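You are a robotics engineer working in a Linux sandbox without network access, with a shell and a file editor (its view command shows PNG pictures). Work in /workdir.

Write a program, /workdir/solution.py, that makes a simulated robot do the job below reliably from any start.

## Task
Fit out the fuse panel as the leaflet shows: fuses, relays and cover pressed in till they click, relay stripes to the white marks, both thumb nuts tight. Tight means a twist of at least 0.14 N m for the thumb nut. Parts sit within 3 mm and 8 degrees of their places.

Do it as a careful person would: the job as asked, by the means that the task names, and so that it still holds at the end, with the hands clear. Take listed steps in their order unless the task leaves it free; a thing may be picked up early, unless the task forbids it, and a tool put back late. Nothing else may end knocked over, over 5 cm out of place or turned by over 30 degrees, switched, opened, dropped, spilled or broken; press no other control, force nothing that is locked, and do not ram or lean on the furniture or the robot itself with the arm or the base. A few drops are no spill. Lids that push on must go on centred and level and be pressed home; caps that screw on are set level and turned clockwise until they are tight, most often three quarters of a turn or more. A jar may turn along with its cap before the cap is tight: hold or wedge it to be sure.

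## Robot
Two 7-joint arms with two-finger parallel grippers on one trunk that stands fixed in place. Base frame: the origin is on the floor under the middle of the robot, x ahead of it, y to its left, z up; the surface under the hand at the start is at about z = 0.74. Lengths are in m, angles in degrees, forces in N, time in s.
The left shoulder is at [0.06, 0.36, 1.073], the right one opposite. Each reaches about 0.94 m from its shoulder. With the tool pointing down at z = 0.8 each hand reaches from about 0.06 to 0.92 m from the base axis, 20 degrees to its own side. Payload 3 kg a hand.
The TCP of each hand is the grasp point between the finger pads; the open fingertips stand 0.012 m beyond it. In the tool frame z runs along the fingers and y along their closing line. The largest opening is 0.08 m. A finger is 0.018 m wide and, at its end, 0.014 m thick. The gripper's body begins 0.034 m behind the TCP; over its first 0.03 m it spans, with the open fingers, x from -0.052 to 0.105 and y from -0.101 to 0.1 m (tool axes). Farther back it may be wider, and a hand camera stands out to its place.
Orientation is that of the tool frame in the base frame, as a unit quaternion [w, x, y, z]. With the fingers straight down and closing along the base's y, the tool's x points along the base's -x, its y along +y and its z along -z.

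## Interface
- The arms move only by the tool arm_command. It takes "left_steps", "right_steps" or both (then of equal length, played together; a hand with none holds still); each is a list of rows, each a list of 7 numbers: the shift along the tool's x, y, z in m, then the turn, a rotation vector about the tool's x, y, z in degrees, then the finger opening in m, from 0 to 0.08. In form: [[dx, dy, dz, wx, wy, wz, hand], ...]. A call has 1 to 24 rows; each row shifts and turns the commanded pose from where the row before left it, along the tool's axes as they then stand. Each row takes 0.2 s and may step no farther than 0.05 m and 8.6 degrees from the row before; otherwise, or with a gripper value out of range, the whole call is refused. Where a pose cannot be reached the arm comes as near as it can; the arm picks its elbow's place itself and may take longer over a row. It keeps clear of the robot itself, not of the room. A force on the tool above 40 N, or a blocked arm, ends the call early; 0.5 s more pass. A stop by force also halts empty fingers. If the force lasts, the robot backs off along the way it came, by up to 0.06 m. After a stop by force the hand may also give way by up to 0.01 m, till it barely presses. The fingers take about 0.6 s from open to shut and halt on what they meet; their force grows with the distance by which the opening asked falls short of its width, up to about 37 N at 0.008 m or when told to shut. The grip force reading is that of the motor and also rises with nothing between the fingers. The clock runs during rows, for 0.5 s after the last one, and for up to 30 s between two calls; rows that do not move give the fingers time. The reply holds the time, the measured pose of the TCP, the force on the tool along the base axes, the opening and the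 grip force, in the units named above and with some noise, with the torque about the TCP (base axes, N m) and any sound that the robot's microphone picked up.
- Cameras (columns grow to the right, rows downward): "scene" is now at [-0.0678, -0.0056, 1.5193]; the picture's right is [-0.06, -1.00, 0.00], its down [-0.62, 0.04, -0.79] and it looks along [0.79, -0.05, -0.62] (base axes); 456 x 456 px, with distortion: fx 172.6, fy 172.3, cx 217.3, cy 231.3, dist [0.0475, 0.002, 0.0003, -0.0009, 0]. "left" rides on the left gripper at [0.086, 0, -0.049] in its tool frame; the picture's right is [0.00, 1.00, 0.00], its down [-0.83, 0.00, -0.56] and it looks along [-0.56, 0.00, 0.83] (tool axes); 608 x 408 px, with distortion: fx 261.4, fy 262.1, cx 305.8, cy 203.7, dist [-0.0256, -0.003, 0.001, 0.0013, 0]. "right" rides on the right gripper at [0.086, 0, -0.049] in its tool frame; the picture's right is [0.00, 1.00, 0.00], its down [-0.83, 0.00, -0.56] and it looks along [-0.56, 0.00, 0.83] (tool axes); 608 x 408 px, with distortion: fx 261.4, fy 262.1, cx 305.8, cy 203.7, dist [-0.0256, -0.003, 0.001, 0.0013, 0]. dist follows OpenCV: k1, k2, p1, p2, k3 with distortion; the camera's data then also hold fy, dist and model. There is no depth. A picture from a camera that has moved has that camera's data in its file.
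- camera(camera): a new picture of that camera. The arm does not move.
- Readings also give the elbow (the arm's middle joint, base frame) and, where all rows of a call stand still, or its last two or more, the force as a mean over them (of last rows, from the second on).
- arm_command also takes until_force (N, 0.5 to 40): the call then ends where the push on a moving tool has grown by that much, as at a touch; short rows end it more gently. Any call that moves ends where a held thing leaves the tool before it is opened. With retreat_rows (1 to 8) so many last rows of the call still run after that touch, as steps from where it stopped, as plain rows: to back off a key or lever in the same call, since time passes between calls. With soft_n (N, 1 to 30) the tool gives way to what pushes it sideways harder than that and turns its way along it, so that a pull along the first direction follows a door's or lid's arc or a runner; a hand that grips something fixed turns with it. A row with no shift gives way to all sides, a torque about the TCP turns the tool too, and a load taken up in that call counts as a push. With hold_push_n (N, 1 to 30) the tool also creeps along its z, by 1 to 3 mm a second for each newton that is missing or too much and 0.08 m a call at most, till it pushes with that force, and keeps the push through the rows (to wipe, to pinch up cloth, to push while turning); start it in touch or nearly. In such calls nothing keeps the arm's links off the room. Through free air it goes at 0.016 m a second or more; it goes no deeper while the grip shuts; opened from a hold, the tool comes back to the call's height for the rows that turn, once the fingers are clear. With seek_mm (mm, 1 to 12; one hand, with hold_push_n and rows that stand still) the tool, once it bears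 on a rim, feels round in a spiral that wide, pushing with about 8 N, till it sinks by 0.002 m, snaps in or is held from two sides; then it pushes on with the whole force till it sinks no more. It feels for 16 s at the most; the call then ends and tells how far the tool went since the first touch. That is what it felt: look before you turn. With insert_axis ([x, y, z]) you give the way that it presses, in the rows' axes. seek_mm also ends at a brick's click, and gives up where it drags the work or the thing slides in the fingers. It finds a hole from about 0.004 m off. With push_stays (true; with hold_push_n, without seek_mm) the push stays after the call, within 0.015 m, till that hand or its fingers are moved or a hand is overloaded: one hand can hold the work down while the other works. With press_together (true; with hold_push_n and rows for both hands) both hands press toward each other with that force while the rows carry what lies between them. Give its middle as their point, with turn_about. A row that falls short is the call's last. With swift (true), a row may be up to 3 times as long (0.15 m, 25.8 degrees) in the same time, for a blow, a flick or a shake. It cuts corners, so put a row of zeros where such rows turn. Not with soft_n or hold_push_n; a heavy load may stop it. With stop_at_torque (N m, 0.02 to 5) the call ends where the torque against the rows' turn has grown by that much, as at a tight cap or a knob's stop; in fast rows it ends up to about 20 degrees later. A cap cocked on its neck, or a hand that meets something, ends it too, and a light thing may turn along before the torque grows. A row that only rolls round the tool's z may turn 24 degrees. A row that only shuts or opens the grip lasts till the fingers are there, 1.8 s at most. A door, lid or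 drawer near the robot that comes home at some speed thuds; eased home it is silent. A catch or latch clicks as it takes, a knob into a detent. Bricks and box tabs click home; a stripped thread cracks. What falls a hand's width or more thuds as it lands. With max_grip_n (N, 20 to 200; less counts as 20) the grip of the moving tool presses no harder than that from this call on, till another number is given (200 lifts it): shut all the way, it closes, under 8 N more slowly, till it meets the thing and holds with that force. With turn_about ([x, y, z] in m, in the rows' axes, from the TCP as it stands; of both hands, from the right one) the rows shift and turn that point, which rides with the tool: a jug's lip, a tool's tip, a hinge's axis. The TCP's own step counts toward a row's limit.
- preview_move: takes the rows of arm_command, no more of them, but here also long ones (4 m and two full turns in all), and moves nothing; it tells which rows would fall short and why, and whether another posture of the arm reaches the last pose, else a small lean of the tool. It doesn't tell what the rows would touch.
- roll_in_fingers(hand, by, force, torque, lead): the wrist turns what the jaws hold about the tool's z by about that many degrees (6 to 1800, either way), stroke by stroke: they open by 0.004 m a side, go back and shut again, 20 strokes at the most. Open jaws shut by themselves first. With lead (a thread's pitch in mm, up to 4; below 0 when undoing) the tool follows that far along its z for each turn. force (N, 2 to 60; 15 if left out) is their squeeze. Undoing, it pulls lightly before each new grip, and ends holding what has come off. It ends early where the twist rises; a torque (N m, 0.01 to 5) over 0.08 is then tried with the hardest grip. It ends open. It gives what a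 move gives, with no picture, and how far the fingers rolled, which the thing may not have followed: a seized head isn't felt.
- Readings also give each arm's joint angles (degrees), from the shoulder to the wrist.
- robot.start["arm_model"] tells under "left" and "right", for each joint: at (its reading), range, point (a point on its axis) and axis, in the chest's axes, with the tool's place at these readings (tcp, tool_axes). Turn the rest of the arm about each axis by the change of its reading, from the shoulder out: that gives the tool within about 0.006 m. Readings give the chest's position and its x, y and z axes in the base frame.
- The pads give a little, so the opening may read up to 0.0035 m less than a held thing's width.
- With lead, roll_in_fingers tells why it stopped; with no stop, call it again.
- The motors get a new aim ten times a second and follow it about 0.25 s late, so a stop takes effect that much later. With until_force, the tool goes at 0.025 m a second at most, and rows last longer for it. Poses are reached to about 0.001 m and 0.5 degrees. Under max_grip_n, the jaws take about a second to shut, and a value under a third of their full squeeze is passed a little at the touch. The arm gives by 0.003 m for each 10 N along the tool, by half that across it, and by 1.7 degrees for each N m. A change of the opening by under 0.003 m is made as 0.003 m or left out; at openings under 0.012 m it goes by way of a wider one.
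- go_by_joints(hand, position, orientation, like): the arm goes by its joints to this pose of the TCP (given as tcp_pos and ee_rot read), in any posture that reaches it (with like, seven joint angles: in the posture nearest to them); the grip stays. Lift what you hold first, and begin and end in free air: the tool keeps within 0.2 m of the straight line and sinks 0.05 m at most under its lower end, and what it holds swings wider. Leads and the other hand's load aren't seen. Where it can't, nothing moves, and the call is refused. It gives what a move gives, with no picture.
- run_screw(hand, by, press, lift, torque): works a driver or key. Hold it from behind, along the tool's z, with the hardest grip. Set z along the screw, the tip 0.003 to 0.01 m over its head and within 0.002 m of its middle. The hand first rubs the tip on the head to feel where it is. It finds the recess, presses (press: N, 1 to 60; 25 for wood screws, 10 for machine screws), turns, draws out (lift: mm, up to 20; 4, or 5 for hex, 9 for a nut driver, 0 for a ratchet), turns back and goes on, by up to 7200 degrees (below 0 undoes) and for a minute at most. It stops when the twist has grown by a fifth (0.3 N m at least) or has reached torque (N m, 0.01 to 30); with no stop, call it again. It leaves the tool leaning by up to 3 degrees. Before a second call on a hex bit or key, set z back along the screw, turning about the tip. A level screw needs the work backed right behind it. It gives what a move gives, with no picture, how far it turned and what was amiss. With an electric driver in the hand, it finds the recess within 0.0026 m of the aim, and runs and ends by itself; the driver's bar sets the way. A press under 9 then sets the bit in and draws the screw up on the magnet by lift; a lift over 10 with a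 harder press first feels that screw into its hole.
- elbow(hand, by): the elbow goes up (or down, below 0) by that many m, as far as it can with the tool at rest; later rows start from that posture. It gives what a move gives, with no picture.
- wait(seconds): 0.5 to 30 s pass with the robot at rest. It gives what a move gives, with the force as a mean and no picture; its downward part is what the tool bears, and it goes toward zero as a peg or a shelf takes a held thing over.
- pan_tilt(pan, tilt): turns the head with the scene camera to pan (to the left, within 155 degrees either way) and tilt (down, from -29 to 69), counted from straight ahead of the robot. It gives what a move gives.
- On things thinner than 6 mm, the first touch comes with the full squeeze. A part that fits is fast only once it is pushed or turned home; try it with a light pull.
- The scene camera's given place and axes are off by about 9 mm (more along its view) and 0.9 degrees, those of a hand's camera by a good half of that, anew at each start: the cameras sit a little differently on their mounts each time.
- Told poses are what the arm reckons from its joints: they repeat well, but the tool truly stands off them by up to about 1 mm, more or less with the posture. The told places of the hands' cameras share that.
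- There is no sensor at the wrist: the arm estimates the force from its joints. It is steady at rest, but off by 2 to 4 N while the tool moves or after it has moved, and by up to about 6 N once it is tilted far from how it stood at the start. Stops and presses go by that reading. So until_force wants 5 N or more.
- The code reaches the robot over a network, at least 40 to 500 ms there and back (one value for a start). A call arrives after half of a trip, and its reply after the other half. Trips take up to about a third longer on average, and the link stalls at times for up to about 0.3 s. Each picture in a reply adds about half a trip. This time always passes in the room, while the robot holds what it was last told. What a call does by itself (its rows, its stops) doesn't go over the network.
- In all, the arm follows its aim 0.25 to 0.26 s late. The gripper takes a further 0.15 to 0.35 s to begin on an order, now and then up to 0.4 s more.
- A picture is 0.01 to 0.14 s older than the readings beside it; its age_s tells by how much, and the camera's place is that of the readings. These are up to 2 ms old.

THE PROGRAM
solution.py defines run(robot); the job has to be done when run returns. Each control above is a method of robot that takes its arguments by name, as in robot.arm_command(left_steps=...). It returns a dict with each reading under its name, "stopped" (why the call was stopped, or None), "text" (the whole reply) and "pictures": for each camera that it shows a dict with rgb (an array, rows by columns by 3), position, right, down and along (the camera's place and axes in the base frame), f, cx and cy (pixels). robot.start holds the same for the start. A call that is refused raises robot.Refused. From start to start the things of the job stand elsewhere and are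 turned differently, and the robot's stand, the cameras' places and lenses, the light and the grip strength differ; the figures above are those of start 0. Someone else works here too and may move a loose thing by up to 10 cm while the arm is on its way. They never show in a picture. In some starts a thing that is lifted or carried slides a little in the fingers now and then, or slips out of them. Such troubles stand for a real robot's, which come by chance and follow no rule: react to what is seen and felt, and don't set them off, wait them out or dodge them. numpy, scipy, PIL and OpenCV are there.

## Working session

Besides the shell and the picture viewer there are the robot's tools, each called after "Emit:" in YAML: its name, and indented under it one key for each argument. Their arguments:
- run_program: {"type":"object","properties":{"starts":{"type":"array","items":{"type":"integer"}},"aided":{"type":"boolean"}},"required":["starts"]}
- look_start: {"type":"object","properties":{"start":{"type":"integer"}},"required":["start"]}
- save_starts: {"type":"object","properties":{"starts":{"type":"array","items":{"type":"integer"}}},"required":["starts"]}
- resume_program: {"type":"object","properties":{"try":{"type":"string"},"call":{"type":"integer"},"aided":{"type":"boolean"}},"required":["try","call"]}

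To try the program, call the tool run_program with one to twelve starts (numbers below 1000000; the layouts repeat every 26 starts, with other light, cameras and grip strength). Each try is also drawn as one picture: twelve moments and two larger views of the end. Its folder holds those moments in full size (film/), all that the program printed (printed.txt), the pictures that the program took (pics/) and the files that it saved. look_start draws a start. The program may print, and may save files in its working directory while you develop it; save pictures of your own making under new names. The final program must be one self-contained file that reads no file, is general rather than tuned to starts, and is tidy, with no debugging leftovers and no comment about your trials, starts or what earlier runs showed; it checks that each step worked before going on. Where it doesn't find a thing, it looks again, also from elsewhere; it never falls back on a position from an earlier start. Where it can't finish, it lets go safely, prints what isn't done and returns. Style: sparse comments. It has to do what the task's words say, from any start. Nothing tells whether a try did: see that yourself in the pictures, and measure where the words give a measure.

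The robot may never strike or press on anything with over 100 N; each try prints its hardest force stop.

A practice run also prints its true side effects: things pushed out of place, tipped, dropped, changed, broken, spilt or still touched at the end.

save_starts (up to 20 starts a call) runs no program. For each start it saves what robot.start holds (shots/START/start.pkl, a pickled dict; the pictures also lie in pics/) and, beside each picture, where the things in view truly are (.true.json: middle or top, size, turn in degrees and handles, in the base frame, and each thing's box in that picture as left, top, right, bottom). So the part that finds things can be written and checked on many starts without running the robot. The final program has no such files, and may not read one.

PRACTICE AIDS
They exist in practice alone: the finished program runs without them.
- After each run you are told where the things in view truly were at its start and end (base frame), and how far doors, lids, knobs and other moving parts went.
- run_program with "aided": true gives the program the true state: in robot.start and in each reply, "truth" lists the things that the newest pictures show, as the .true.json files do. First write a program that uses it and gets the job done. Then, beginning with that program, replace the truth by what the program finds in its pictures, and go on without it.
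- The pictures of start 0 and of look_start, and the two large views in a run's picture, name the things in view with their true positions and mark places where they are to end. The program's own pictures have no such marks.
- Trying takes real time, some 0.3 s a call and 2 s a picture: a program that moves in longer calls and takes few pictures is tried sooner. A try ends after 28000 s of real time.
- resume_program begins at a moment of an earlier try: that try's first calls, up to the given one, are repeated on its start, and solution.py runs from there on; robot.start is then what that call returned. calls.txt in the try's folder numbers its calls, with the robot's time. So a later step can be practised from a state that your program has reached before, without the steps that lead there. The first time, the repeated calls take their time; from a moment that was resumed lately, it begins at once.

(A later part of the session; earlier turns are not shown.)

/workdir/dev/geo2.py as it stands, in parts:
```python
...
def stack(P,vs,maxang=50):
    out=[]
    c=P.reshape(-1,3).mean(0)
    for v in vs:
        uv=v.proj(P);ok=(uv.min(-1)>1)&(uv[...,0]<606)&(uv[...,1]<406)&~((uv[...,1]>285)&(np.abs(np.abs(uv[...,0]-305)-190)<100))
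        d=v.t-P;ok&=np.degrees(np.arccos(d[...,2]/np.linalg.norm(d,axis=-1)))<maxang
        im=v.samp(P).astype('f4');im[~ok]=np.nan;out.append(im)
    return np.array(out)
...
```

```bash
cd /workdir && cat dev/geo.py dev/geo2.py | head -120; python3 -c "
import pickle
s=pickle.load(open('shots/0/start.pkl','rb'))
print(s.keys()); print({k:(v if k!='rgb' else v.shape) for k,v in s['pictures']['left'].items()}); print(s['arm_model']['left'])
"
```

```text
import pickle,glob,numpy as np,cv2
from scipy.spatial.transform import Rotation as Rot
from scipy.optimize import least_squares
np.set_printoptions(suppress=True,precision=2,linewidth=200)
M=np.array([[0,1,0],[-0.8268,0,-0.5625],[-0.5625,0,0.8268]])
class V:
    def __init__(s,f,h):
        d=pickle.load(open(f,'rb'));p=d['pictures'][h];s.p=p;s.h=h;s.name=f;s.d=d
        s.R0=np.array([p['right'],p['down'],p['along']]).T;s.t0=np.array(p['position']);s.R=s.R0;s.t=s.t0;s.rgb=p['rgb']
    def set(s,m,e=np.zeros(6)):
        s.R=Rot.from_rotvec(e[3:]).as_matrix()@s.R0@Rot.from_rotvec(m[3:]).as_matrix();s.t=s.t0+s.R0@m[:3]+e[:3]
    def proj(s,P):
        p=s.p;q=(P-s.t)@s.R;z=np.maximum(q[...,2],1e-3);x=q[...,0]/z;y=q[...,1]/z;k1,k2,p1,p2,k3=p['dist'];r2=np.minimum(x*x+y*y,4)
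        f=1+k1*r2+k2*r2*r2
        return np.stack([(x*f+2*p1*x*y+p2*(r2+2*x*x))*p['f']+p['cx'],(y*f+p1*(r2+2*y*y)+2*p2*x*y)*p['fy']+p['cy']],-1)
    def samp(s,P):
        uv=s.proj(P).astype('f4');return cv2.remap(s.rgb,uv[...,0],uv[...,1],cv2.INTER_CUBIC)
def grid(x0,x1,y0,y1,z,res):
    xs=np.arange(x1,x0,-res);ys=np.arange(y1,y0,-res)
    return np.stack(np.broadcast_arrays(xs[:,None],ys[None,:],z),-1)
from geo import *
mount,pts,Es=pickle.load(open('tmp/ba_start0.pkl','rb'))
run='runs/006_start0'
ALL={}
for f in sorted(glob.glob(run+'/[LR]??.pkl')):
    h='left' if '/L' in f else 'right';v=V(f,h);v.set(mount[h],Es.get(f,np.zeros(6)));ALL[f[-7:-4]]=v
good=[v for v in ALL.values() if v.name in Es]
def stack(P,vs,maxang=50):
    out=[]
    c=P.reshape(-1,3).mean(0)
    for v in vs:
        uv=v.proj(P);ok=(uv.min(-1)>1)&(uv[...,0]<606)&(uv[...,1]<406)&~((uv[...,1]>285)&(np.abs(np.abs(uv[...,0]-305)-190)<100))
        d=v.t-P;ok&=np.degrees(np.arccos(d[...,2]/np.linalg.norm(d,axis=-1)))<maxang
        im=v.samp(P).astype('f4');im[~ok]=np.nan;out.append(im)
    return np.array(out)
def sweep(box,zs,vs=good):
    r=[]
    for z in zs:
        S=stack(grid(*box,z,.0004),vs,60).mean(-1);S=S[np.isfinite(S).all((1,2))]
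        S=np.array([s-cv2.GaussianBlur(s,(0,0),5) for s in S]);S/=S.std((1,2),keepdims=True);r.append(S.mean(0).std())
    i=int(np.argmax(r));return zs[i],r[i],len(S)
def show(im,box,res,out=None,step=.01,gam=.6):
    im=(255*(np.nan_to_num(im).clip(0,255)/255)**gam).astype('u1')[...,::-1].copy()
    im=cv2.copyMakeBorder(im,16,0,34,0,0,value=(255,255,255))
    for x in np.arange(np.ceil(box[0]/step),box[1]/step)*step:
        r=int(round((box[1]-x)/res))+16;cv2.line(im,(28,r),(40,r),(0,0,255));cv2.putText(im,f'{x*1e3:.0f}',(0,r+4),0,.38,(0,0,0))
        for y in np.arange(np.ceil(box[2]/step),box[3]/step)*step:
            c=int(round((box[3]-y)/res))+34;cv2.circle(im,(c,r),1,(0,255,255),-1)
    for y in np.arange(np.ceil(box[2]/step),box[3]/step)*step:
        c=int(round((box[3]-y)/res))+34;cv2.putText(im,f'{y*1e3:.0f}',(c-12,11),0,.36,(0,0,0))
    if out: cv2.imwrite(out,im)
    return im
dict_keys(['stopped', 'text', 'time_s', 'left_tcp_pos', 'left_ee_rot', 'left_force', 'left_moment', 'left_grip_width', 'left_grip_force', 'left_joint angles', 'left_elbow', 'right_tcp_pos', 'right_ee_rot', 'right_force', 'right_moment', 'right_grip_width', 'right_grip_force', 'right_joint angles', 'right_elbow', 'chest position', 'chest axes', 'head pan, tilt', 'pictures', 'arm_model'])
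{'position': array([0.4893, 0.1337, 1.063 ]), 'right': array([ 1.6e-03,  1.0e+00, -5.0e-04]), 'down': array([ 0.8263, -0.0011,  0.5632]), 'along': array([ 0.5632, -0.0013, -0.8263]), 'f': 261.4, 'cx': 305.8, 'cy': 203.7, 'fy': 262.1, 'dist': array([-0.0256, -0.003 ,  0.001 ,  0.0013,  0.    ]), 'model': 'radial', 'age_s': 0.097, 'rgb': (408, 608, 3)}
{'at': [19.34, 6.01, 4.55, 119.61, -0.62, 54.42, 24.18], 'range': [[-164.0, 164.0], [-99.0, 99.0], [-164.0, 164.0], [6.0, 174.0], [-164.0, 164.0], [-33.0, 179.0], [-209.0, 119.0]], 'point': [[0.06, 0.36, 0.0], [0.06, 0.36, 0.0], [0.0912, 0.349, 0.3143], [0.1662, 0.3158, 0.3057], [0.4951, 0.1688, 0.1492], [0.4951, 0.1688, 0.1492], [0.5754, 0.1328, 0.0421]], 'axis': [[0.0, 0.0, -1.0], [0.3312, 0.9436, 0.0], [-0.0988, 0.0347, -0.9945], [0.4046, 0.9145, -0.0083], [-0.7416, 0.3334, 0.5822], [0.4104, 0.9119, 0.0005], [0.0001, -0.0006, 1.0]], 'slides': [False, False, False, False, False, False, False], 'tcp': [0.5754, 0.1329, -0.0579], 'tool_axes': [[-1.0, 0.0008, 0.0001], [0.0008, 1.0, 0.0006], [-0.0001, 0.0006, -1.0]]}
```

```bash
cd /workdir && ls runs/005_start0/*.png | tr '\n' ' '; python3 - <<'EOF'
import cv2,numpy as np,glob
fs=sorted(glob.glob('runs/005_start0/g*.png'))
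a=cv2.imread('runs/008_start0/n1.png')[10:130,180:430]
b=cv2.imread(fs[-1])[10:130,130:480]
c=cv2.imread(fs[0])[10:130,230:380]
top=cv2.resize(np.hstack([b]),None,fx=4,fy=4,interpolation=cv2.INTER_CUBIC)
bot=cv2.resize(np.hstack([a[:,:200],c]),None,fx=4,fy=4,interpolation=cv2.INTER_CUBIC)
cv2.imwrite('tmp/m.png',np.vstack([top,bot]))
EOF
```

```text
runs/005_start0/film.png runs/005_start0/g00.png runs/005_start0/g09.png runs/005_start0/g30.png runs/005_start0/g50.png runs/005_start0/g80.png runs/005_start0/h0.png runs/005_start0/h1.png runs/005_start0/h2.png runs/005_start0/h3.png runs/005_start0/h4.png runs/005_start0/s0.png 
```

View /workdir/tmp/m.png

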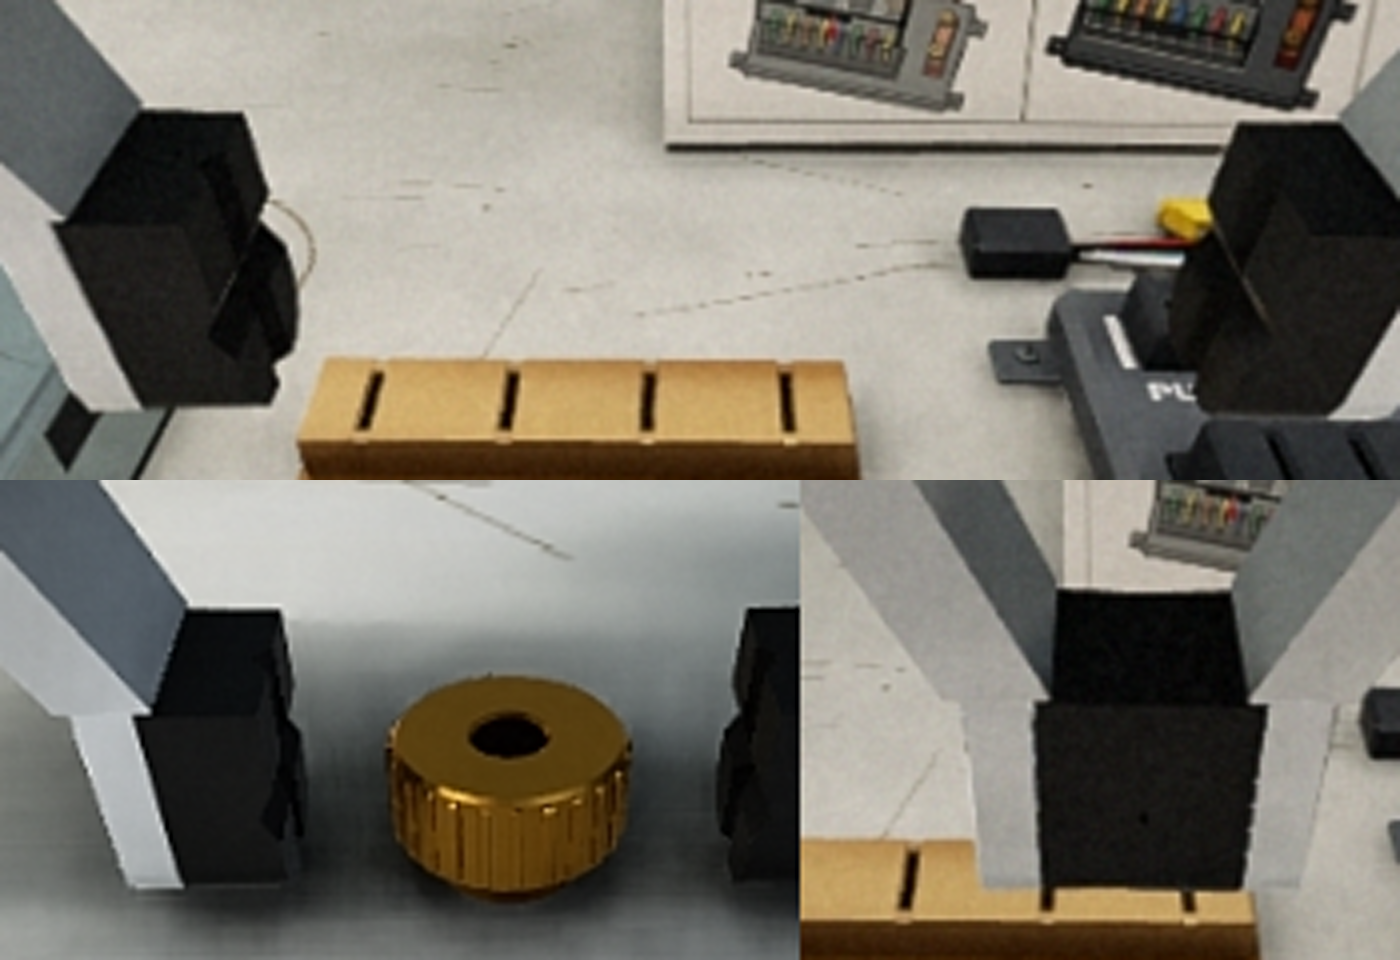

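```bash
cd /workdir && ls runs/007_start0/*.png | xargs -n1 basename | tr '\n' ' '; python3 - <<'EOF'
import cv2,numpy as np,glob
fs=[f for f in sorted(glob.glob('runs/007_start0/[ab]*.png'))][:8]+['runs/008_start0/r%d.png'%i for i in (0,1,2,3,4,5,6,7)]
ims=[]
for f in fs:
    im=cv2.resize(cv2.imread(f)[10:220,200:410],None,fx=1.65,fy=1.65,interpolation=cv2.INTER_CUBIC); cv2.putText(im,f[-6:-4],(3,14),0,0.5,(255,0,255),1); ims.append(im)
cv2.imwrite('tmp/m.png',np.vstack([np.hstack(ims[i:i+4]) for i in range(0,16,4)]))
EOF
```

```text
a0.png a1.png a2.png a3.png a4.png a5.png a6.png a7.png b0.png b1.png b2.png b3.png b4.png b5.png b6.png b7.png film.png s0.png 
```

View /workdir/tmp/m.png

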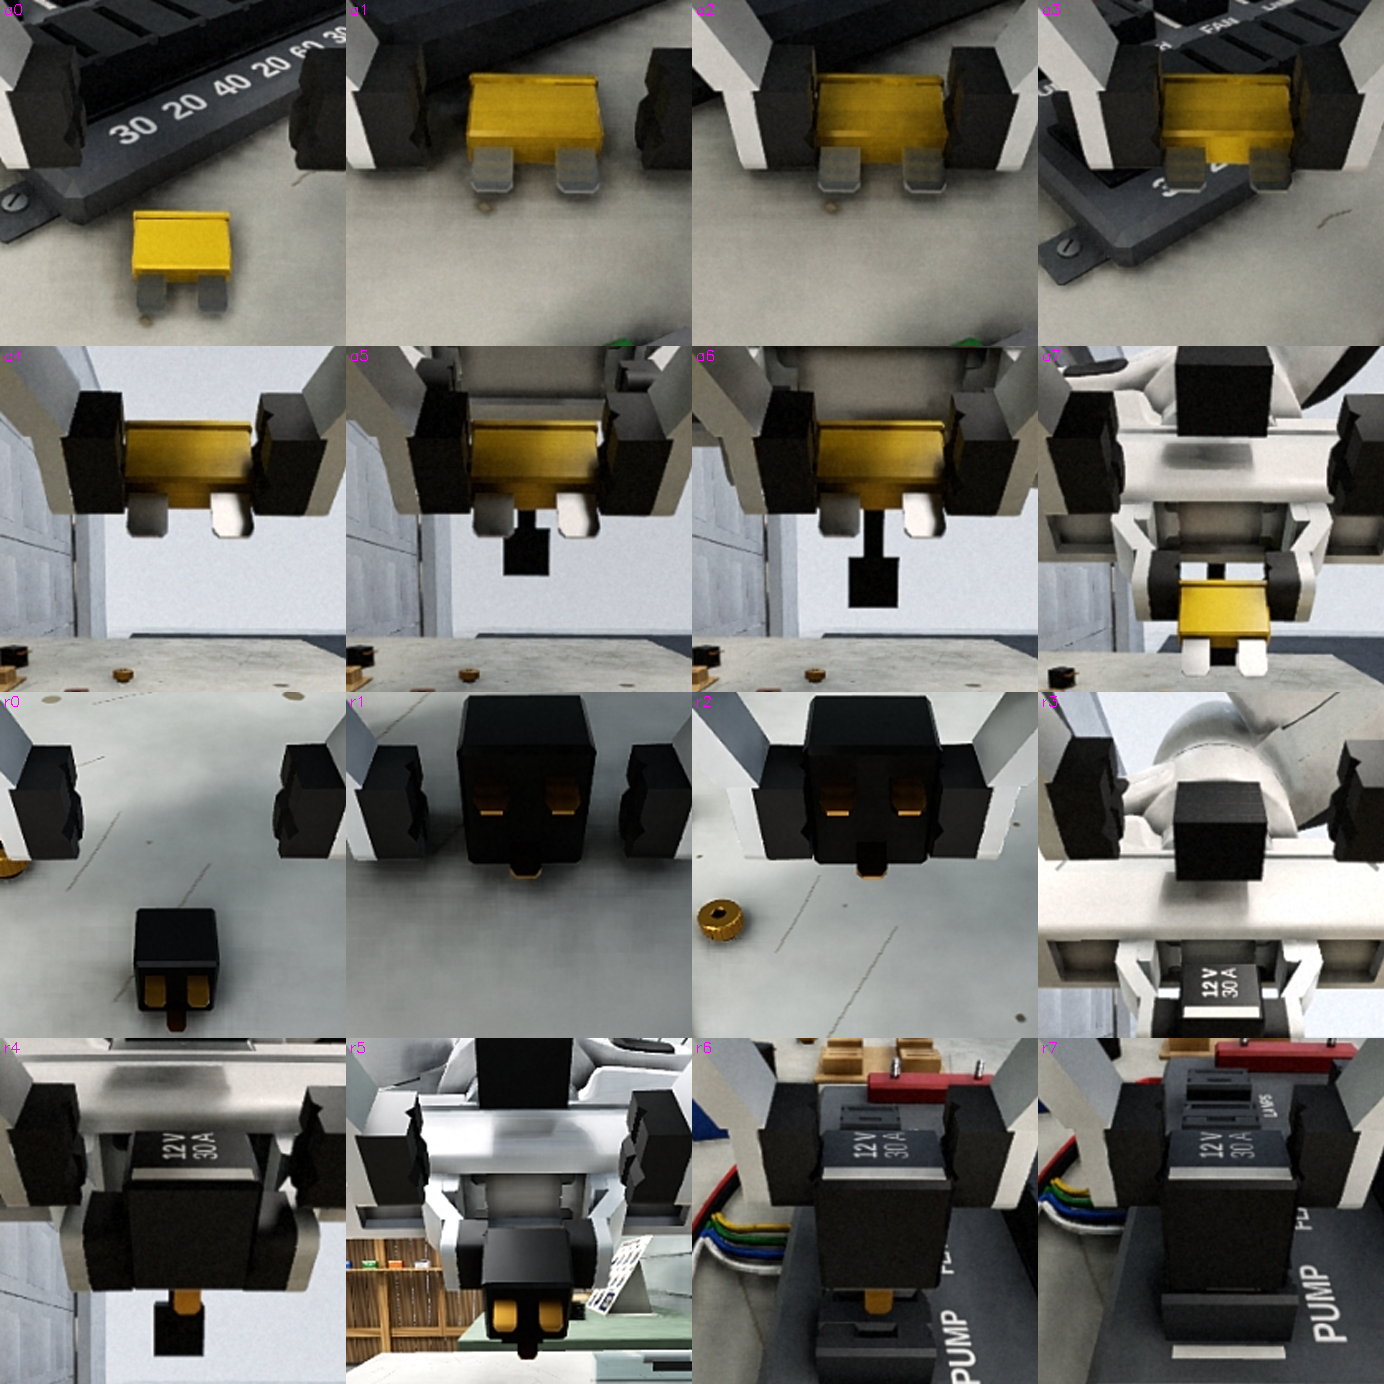

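```bash
mkdir -p /workdir/src && cd /workdir && cat > src/a_head.py <<'EOF'
"""Fit out the fuse panel: four relays, eight fuses, the main link with its thumb nuts, the cover.

The hand cameras are calibrated on the panel's lettering, and known shapes are matched to their
pictures to find every part. A relay or fuse is picked up as it lies and passed to the other hand,
which takes it by the head and presses it in.
"""
import itertools

import cv2
import numpy as np
from scipy.optimize import least_squares
from scipy.spatial.transform import Rotation

MM = 0.001
X, Y, Z = np.eye(3)


class Setback(Exception):
    """A step did not work out."""


# ---------------------------------------------------------------- poses (4 x 4, also in stacks)

def frame(axes=np.eye(3), origin=(0, 0, 0)):
    axes, origin = np.asarray(axes, float), np.asarray(origin, float)
    pose = np.zeros(np.broadcast_shapes(axes.shape[:-2], origin.shape[:-1]) + (4, 4))
    pose[..., :3, :3], pose[..., :3, 3], pose[..., 3, 3] = axes, origin, 1
    return pose


def shift(offset):
    return frame(origin=offset)


def spin(vector):
    vector = np.asarray(vector, float)
    return frame(Rotation.from_rotvec(vector.reshape(-1, 3)).as_matrix().reshape(vector.shape + (3,)))


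def turn(axis, degrees):
    return spin(np.radians(degrees)[..., None] * axis)


def inverse(pose):
    axes = np.swapaxes(pose[..., :3, :3], -1, -2)
    return frame(axes, -(axes @ pose[..., :3, 3:])[..., 0])


def carry(pose, points):
    points = np.asarray(points, float)
    moved = points @ np.swapaxes(pose[..., :3, :3], -1, -2)
    return moved + (pose[..., :3, 3] if points.ndim == 1 else pose[..., None, :3, 3])


def spot(pose):
    return pose[..., :3, 3]


def rotation_vector(pose):
    return Rotation.from_matrix(pose[..., :3, :3]).as_rotvec()


def heading(vector):
    return np.degrees(np.arctan2(vector[..., 1], vector[..., 0]))


def length(vector):
    return np.linalg.norm(vector, axis=-1)


def unit(vector):
    return vector / np.maximum(length(vector), 1e-9)[..., None]


def apart(a, b):
    """Distance and angle between two poses."""
    cosine = ((a[..., :3, :3] * b[..., :3, :3]).sum((-1, -2)) - 1) / 2
    return length(spot(a) - spot(b)), np.degrees(np.arccos(np.clip(cosine, -1, 1)))


def downward(yaw=0.0, pitch=0.0):
    """Tool pointing down, its camera facing along yaw; pitch lowers the camera's side."""
    return turn(Z, yaw) @ turn(Y, 180 - np.asarray(pitch))


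def grid(*ranges):
    return np.stack(np.meshgrid(*ranges, indexing='ij'), -1).reshape(-1, len(ranges)).astype(float)


def span(half, step):
    return np.arange(-(half // step), half // step + 1) * step

EOF
cat > src/b_arm.py <<'EOF'

# ---------------------------------------------------------------- arms

class Chain:
    """Joint model of one arm."""

    EASY = np.radians([10, 30, 0, 110, 0, 50, -45])
    STRAIN = np.array([0.3, 0, 1.0, 0, 0.25, 0, 0.02])

    def __init__(self, start, side):
        model = start['arm_model'][side]
        chest = frame(np.transpose(start['chest axes']), start['chest position'])
        self.zero = np.radians(model['at'])
        self.low, self.high = np.radians(np.array(model['range']) + [8, -8]).T
        self.low[3] = np.radians(40)
        self.axes = unit(np.array(model['axis'])) @ chest[:3, :3].T
        self.points = carry(chest, model['point'])
        self.tool = chest @ spin(rotation_vector(frame(np.transpose(model['tool_axes']))))
        self.tool[:3, 3] = carry(chest, model['tcp'])
        self.skew = np.cross(np.eye(3), self.axes[:, None])

    def forward(self, q):
        rotation, origin = np.eye(3), np.zeros((len(q), 3))
        axes, points = np.empty((2, len(q), 7, 3))
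        angle = (q - self.zero)[..., None, None]
        steps = np.eye(3) + np.sin(angle) * self.skew + (1 - np.cos(angle)) * (self.skew @ self.skew)
        for i, point in enumerate(self.points):
            axes[:, i], points[:, i] = rotation @ self.axes[i], rotation @ point + origin
            rotation = rotation @ steps[:, i]
            origin = points[:, i] - rotation @ point
        return frame(rotation, origin) @ self.tool, axes, points

    def descend(self, goals, q, rounds=40):
        for i in range(rounds):
            tool, axes, points = self.forward(q)
            miss = np.hstack([3 * (spot(goals) - spot(tool)), rotation_vector(goals @ inverse(tool))])
            slope = np.concatenate([3 * np.cross(axes, spot(tool)[:, None] - points), axes], -1)
            ease = self.STRAIN * (self.EASY - q)
            ease += 3 * (np.maximum(self.low + 0.45 - q, 0) - np.maximum(q - self.high + 0.45, 0))
            ease *= 0.3 * (i < rounds - 8)
            normal = np.swapaxes(slope, 1, 2) @ slope + 0.002 * np.eye(6)
            rest = miss[..., None] - np.swapaxes(slope, 1, 2) @ ease[..., None]
            step = ease + (slope @ np.linalg.solve(normal, rest))[..., 0]
            q = np.clip(q + step / np.maximum(1, np.abs(step).max(1, keepdims=True) / 0.4), self.low, self.high)
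        distance, angle = apart(goals, self.forward(q)[0])
        cramp = np.maximum(0.45 - np.minimum(q - self.low, self.high - q), 0)
        strain = (self.STRAIN * (q - self.EASY) ** 2 + 3 * cramp ** 2).sum(1)
        return q, np.where((distance < MM) & (angle < 0.5), strain, np.inf)

    def solve(self, goals):
        """The easiest posture for each goal and its strain, infinite where out of reach."""
        goals = goals.reshape(-1, 4, 4)
        seeds = np.tile(self.EASY, (len(goals), 2, 1))
        seeds[..., 6] = np.radians([-130, 40])
        q, strain = self.descend(np.repeat(goals, 2, 0), seeds.reshape(-1, 7))
        best = 2 * np.arange(len(goals)) + strain.reshape(-1, 2).argmin(1)
        return q[best], strain[best]


class Arm:
    def __init__(self, robot, side, state):
        self.robot, self.side, self.state = robot, side, state
        self.sign = 1 if side == 'left' else -1
        self.chain = Chain(robot.start, side)
        self.camera = Camera(robot.start['pictures'][side], self.pose)
        self.opening = min(self.width, 0.08)
        self.load = None

    @property
    def pose(self):
        w, x, y, z = self.state[self.side + '_ee_rot']
        return frame(Rotation.from_quat([x, y, z, w]).as_matrix(), self.state[self.side + '_tcp_pos'])

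    @property
    def joints(self):
        return np.radians(self.state[self.side + '_joint angles'])

    @property
    def width(self):
        return self.state[self.side + '_grip_width']

    def play(self, steps, **options):
        """Run steps in the tool's axes (m, degrees); returns why they stopped early, if they did."""
        rows = [[*map(float, step), float(self.opening)] for step in steps]
        for i in range(0, len(rows), 24):
            self.state.update(self.robot.arm_command(**{self.side + '_steps': rows[i:i + 24]}, **options))
            if self.state['stopped']:
                break
        return self.state['stopped']

    def move(self, goal, step=0.04, rest=0, **options):
        """Straight to the goal; returns why it stopped early, if it did."""
        way = inverse(self.pose) @ goal
        twist = rotation_vector(way)
        count = int(max(1, np.ceil(length(spot(way)) / step), np.ceil(np.degrees(length(twist)) / 8)))
        steps = [[*spin(twist * i / count)[:3, :3].T @ spot(way) / count, *np.degrees(twist) / count]
                 for i in range(count)]
        return self.play(steps + [np.zeros(6)] * rest, **options)

    def settle(self, goal, tolerance=0.4 * MM):
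        for _ in range(3):
            distance, angle = apart(self.pose, goal)
            if distance < tolerance and angle < 0.6:
                break
            if self.move(goal, rest=1):
                break
        return apart(self.pose, goal)[0] < 2.5 * MM

    def swing(self, goal, posture):
        x, y, z, w = Rotation.from_matrix(goal[:3, :3]).as_quat().tolist()
        try:
            self.state.update(self.robot.go_by_joints(
                hand=self.side, position=spot(goal).tolist(), orientation=[w, x, y, z],
                like=np.degrees(posture).tolist()))
        except self.robot.Refused:
            return False
        return not self.state['stopped']

    def grip(self, opening, **options):
        self.opening = opening
        self.play([np.zeros(6)], **options)

    def look(self):
        return View(self.robot.camera(camera=self.side)['pictures'][self.side], self.camera, self.width)

EOF
cat > dev/log.py <<'EOF'


# ---- development logging (never part of the final program)
import pickle as _pickle, time as _time, traceback as _tb
class _Logged:
    def __init__(s, robot):
        s._r = robot; s.start = robot.start; s.Refused = robot.Refused; s.calls = []; s.n = 0; s.t = 0
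        s.f = open('trace.txt', 'w'); s.t0 = _time.time()
        _pickle.dump(robot.start, open('start.pkl', 'wb'))
    def note(s, *a):
        print(f'[{len(s.calls)}]', *a, file=s.f, flush=True)
    def __getattr__(s, name):
        def call(**k):
            try:
                r = getattr(s._r, name)(**k)
            except s.Refused as e:
                s.note('REFUSED', name, str(e)[:300]); raise
            rec = {a: b for a, b in r.items() if a != 'pictures'}
            rec['call'] = name; rec['args'] = k
            if name == 'camera':
                p = dict(r['pictures'][k['camera']]); p.pop('rgb'); rec['picture'] = p; rec['n'] = s.n
                _pickle.dump(r['pictures'][k['camera']], open(f'p{s.n:03d}.pkl', 'wb'))
                s.calls.append(rec); s.note('  picture', s.n, k['camera']); s.n += 1
            else:
                h = k.get('hand') or ('left' if 'left_steps' in k else 'right')
                txt = ' | '.join(l for l in r['text'].split('\n') if not l.startswith(('left_', 'right_', 'chest', 'head', 'time_s', 'left joints', 'right joints')))
                rows = k.get(h + '_steps', [])
                opt = {a: b for a, b in k.items() if not a.endswith('_steps') and a not in ('hand', 'position', 'orientation', 'like')}
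                s.calls.append(rec)
                s.note(' ', name[:6], h[0], len(rows), rows[-1][6] if rows else '', opt or '', 't', r.get('time_s'), r.get(h + '_tcp_pos'), 'F', r.get(h + '_force'), 'Mz', r.get(h + '_moment', [0] * 3)[2], 'w', r.get(h + '_grip_width'),
                       'q', [round(v) for v in r.get(h + '_joint angles', [])], ('like ' + str([round(v) for v in k['like']])) if 'like' in k else '', txt[:260])
            return r
        return call
_run = run
def run(robot):
    global _LOG
    _LOG = _Logged(robot)
    try:
        _hooks(_LOG) if '_hooks' in globals() else None
        _run(_LOG)
    except Exception:
        _LOG.note(_tb.format_exc()); print(_tb.format_exc()[-1500:])
    finally:
        _LOG.note('real', round(_time.time() - _LOG.t0), 'cpu', round(_time.process_time()))
        _pickle.dump(_LOG.calls, open('calls.pkl', 'wb')); _LOG.f.close()
EOF
cat > dev/t_survey.py <<'EOF'
class Camera:
    def __init__(s, picture, tool):
        s.told = inverse(tool) @ frame(np.array([picture['right'], picture['down'], picture['along']]).T, picture['position'])
class View:
    def __init__(s,*a): pass
def run(robot):
    state=dict(robot.start); arms=[Arm(robot,h,state) for h in('left','right')]
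    def aim(a,target,dist,yaw,pitch):
        R=downward(yaw,pitch); cam=R@a.camera.told
        return shift(np.array(target)-cam[:3,2]*dist-spot(cam))@R
    def go(a,T):
        q,c=a.chain.solve(T); ok=a.swing(T,q[0]) if np.isfinite(c[0]) else None
        if not ok: print('FAIL',a.side,ok,np.round(spot(T),2))
        return ok
    def park(a): go(a,shift([.36,.40*a.sign,1.02])@downward(0))
    park(arms[1])
    for a in arms:
        s=a.sign; P=[.69,-.03,.76]
        for t,d,yaw,pitch in [([.54,.14*s,.74],.36,0,-20),([.62,.42*s,.74],.36,0,-20),([.76,.27*s,.74],.33,-90*s,-25),(P,.26,-90*s,0),(P,.28,-150*s,-30),(P,.25,0,-30),(P,.26,-20*s,12)]:
            if go(a,aim(a,t,d,yaw,pitch)): a.play([np.zeros(6)]); a.look()
        go(a,shift([.45,.25*s,.95])@downward(0)); a.play([np.zeros(6)]); a.look(); a.grip(.03); a.play([np.zeros(6)]); a.look(); a.grip(.08)
        park(a)
    robot.camera(camera='scene')
EOF
cat src/a_head.py src/b_arm.py dev/t_survey.py dev/log.py > solution.py
python3 - <<'EOF'
import pickle,time,numpy as np
exec(open('/workdir/solution.py').read())
st=pickle.load(open('/workdir/shots/0/start.pkl','rb'))
np.set_printoptions(suppress=True,precision=2,linewidth=200)
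for side,s in(('left',1),('right',-1)):
    c=Chain(st,side); q=np.radians([st[side+'_joint angles']]); print(spot(c.forward(q)[0]),st[side+'_tcp_pos'])
    told=frame(np.array([[0,1,0],[-0.8268,0,-0.5625],[-0.5625,0,0.8268]]).T,[.086,0,-.049]);P=[.69,-.03,.76]
    G=[]
    for t,d,yaw,pitch in [([.54,.14*s,.74],.36,0,-20),([.62,.42*s,.74],.36,0,-20),([.76,.27*s,.74],.33,-90*s,-25),(P,.26,-90*s,0),(P,.28,-150*s,-30),(P,.25,0,-30),(P,.26,-20*s,12)]:
        R=downward(yaw,pitch); cam=R@told; G.append(shift(np.array(t)-cam[:3,2]*d-spot(cam))@R)
    G.append(shift([.36,.40*s,1.02])@downward(0))
    t=time.time();q,k=c.solve(np.array(G));print(time.time()-t)
    for g,a,b in zip(G,q,k): print(spot(g),np.round(np.degrees(a)),round(b,2))
print(downward(0,20).round(2))
EOF
```

```text
[[0.58 0.13 1.02]] [0.5755, 0.1327, 1.0151]
0.01283407211303711
[0.52 0.14 1.01] [ 20.   7.   3. 116.   8.  76.  20.] 0.04
[0.6  0.42 1.01] [ -2.  13.  -4. 107.  -1.  80.  -6.] 0.03
[0.76 0.27 0.98] [ 15.  37.  -2.  79. -24.  72. -68.] 0.05
[0.69 0.03 0.93] [ 25.  37.   3.  86.  -2.  57. -61.] 0.03
[ 0.66 -0.04  0.95] [ 38.  34.   1.  91. -38.  50. -87.] 0.19
[ 0.72 -0.03  0.92] [ 27.  90.  13.  40.   4. 147.  34.] inf
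[0.6  0.   0.91] [ 30.  24.   4. 114.  -8.  30.  20.] 0.07
[0.36 0.4  1.02] [ -4. -43.  -4. 165.  -3.  58.  -5.] 0.59
[[ 0.52 -0.27  1.06]] [0.5176, -0.2666, 1.0648]
0.011879205703735352
[ 0.52 -0.14  1.01] [ 20.   7.   3. 116.   8.  76.  20.] 0.04
[ 0.6  -0.42  1.01] [ -2.  13.  -4. 107.  -1.  80.  -6.] 0.03
[ 0.76 -0.27  0.98] [ 15.  37.  -2.  79. -24.  72. -68.] 0.05
[ 0.69 -0.09  0.93] [ 21.  33.   3.  94.  -2.  54. -66.] 0.02
[ 0.66 -0.02  0.95] [ 33.  28.   1. 101. -41.  44. -88.] 0.19
[ 0.72 -0.03  0.92] [ 21.  78.   8.  40.   5. 124.  27.] inf
[ 0.6  -0.06  0.91] [ 26.  20.   3. 121.  -6.  27.  14.] 0.05
[ 0.36 -0.4   1.02] [ -4. -43.  -4. 165.  -3.  58.  -5.] 0.59
[[-0.94  0.    0.34  0.  ]
 [ 0.    1.    0.    0.  ]
 [-0.34  0.   -0.94  0.  ]
 [ 0.    0.    0.    1.  ]]
```

```bash
cd /workdir && sed -i 's/(P,.25,0,-30)/(P,.25,-70*s,-30)/; s/(P,.26,-90\*s,0)/(P,.26,-100*s,8)/; s/\[.36,.40\*a.sign,1.02\]/[.42,.42*a.sign,1.02]/; s/(P,.26,-20\*s,12)/(P,.26,10*s,8)/' dev/t_survey.py && cat src/a_head.py src/b_arm.py dev/t_survey.py dev/log.py > solution.py
```

```text
(no output)
```

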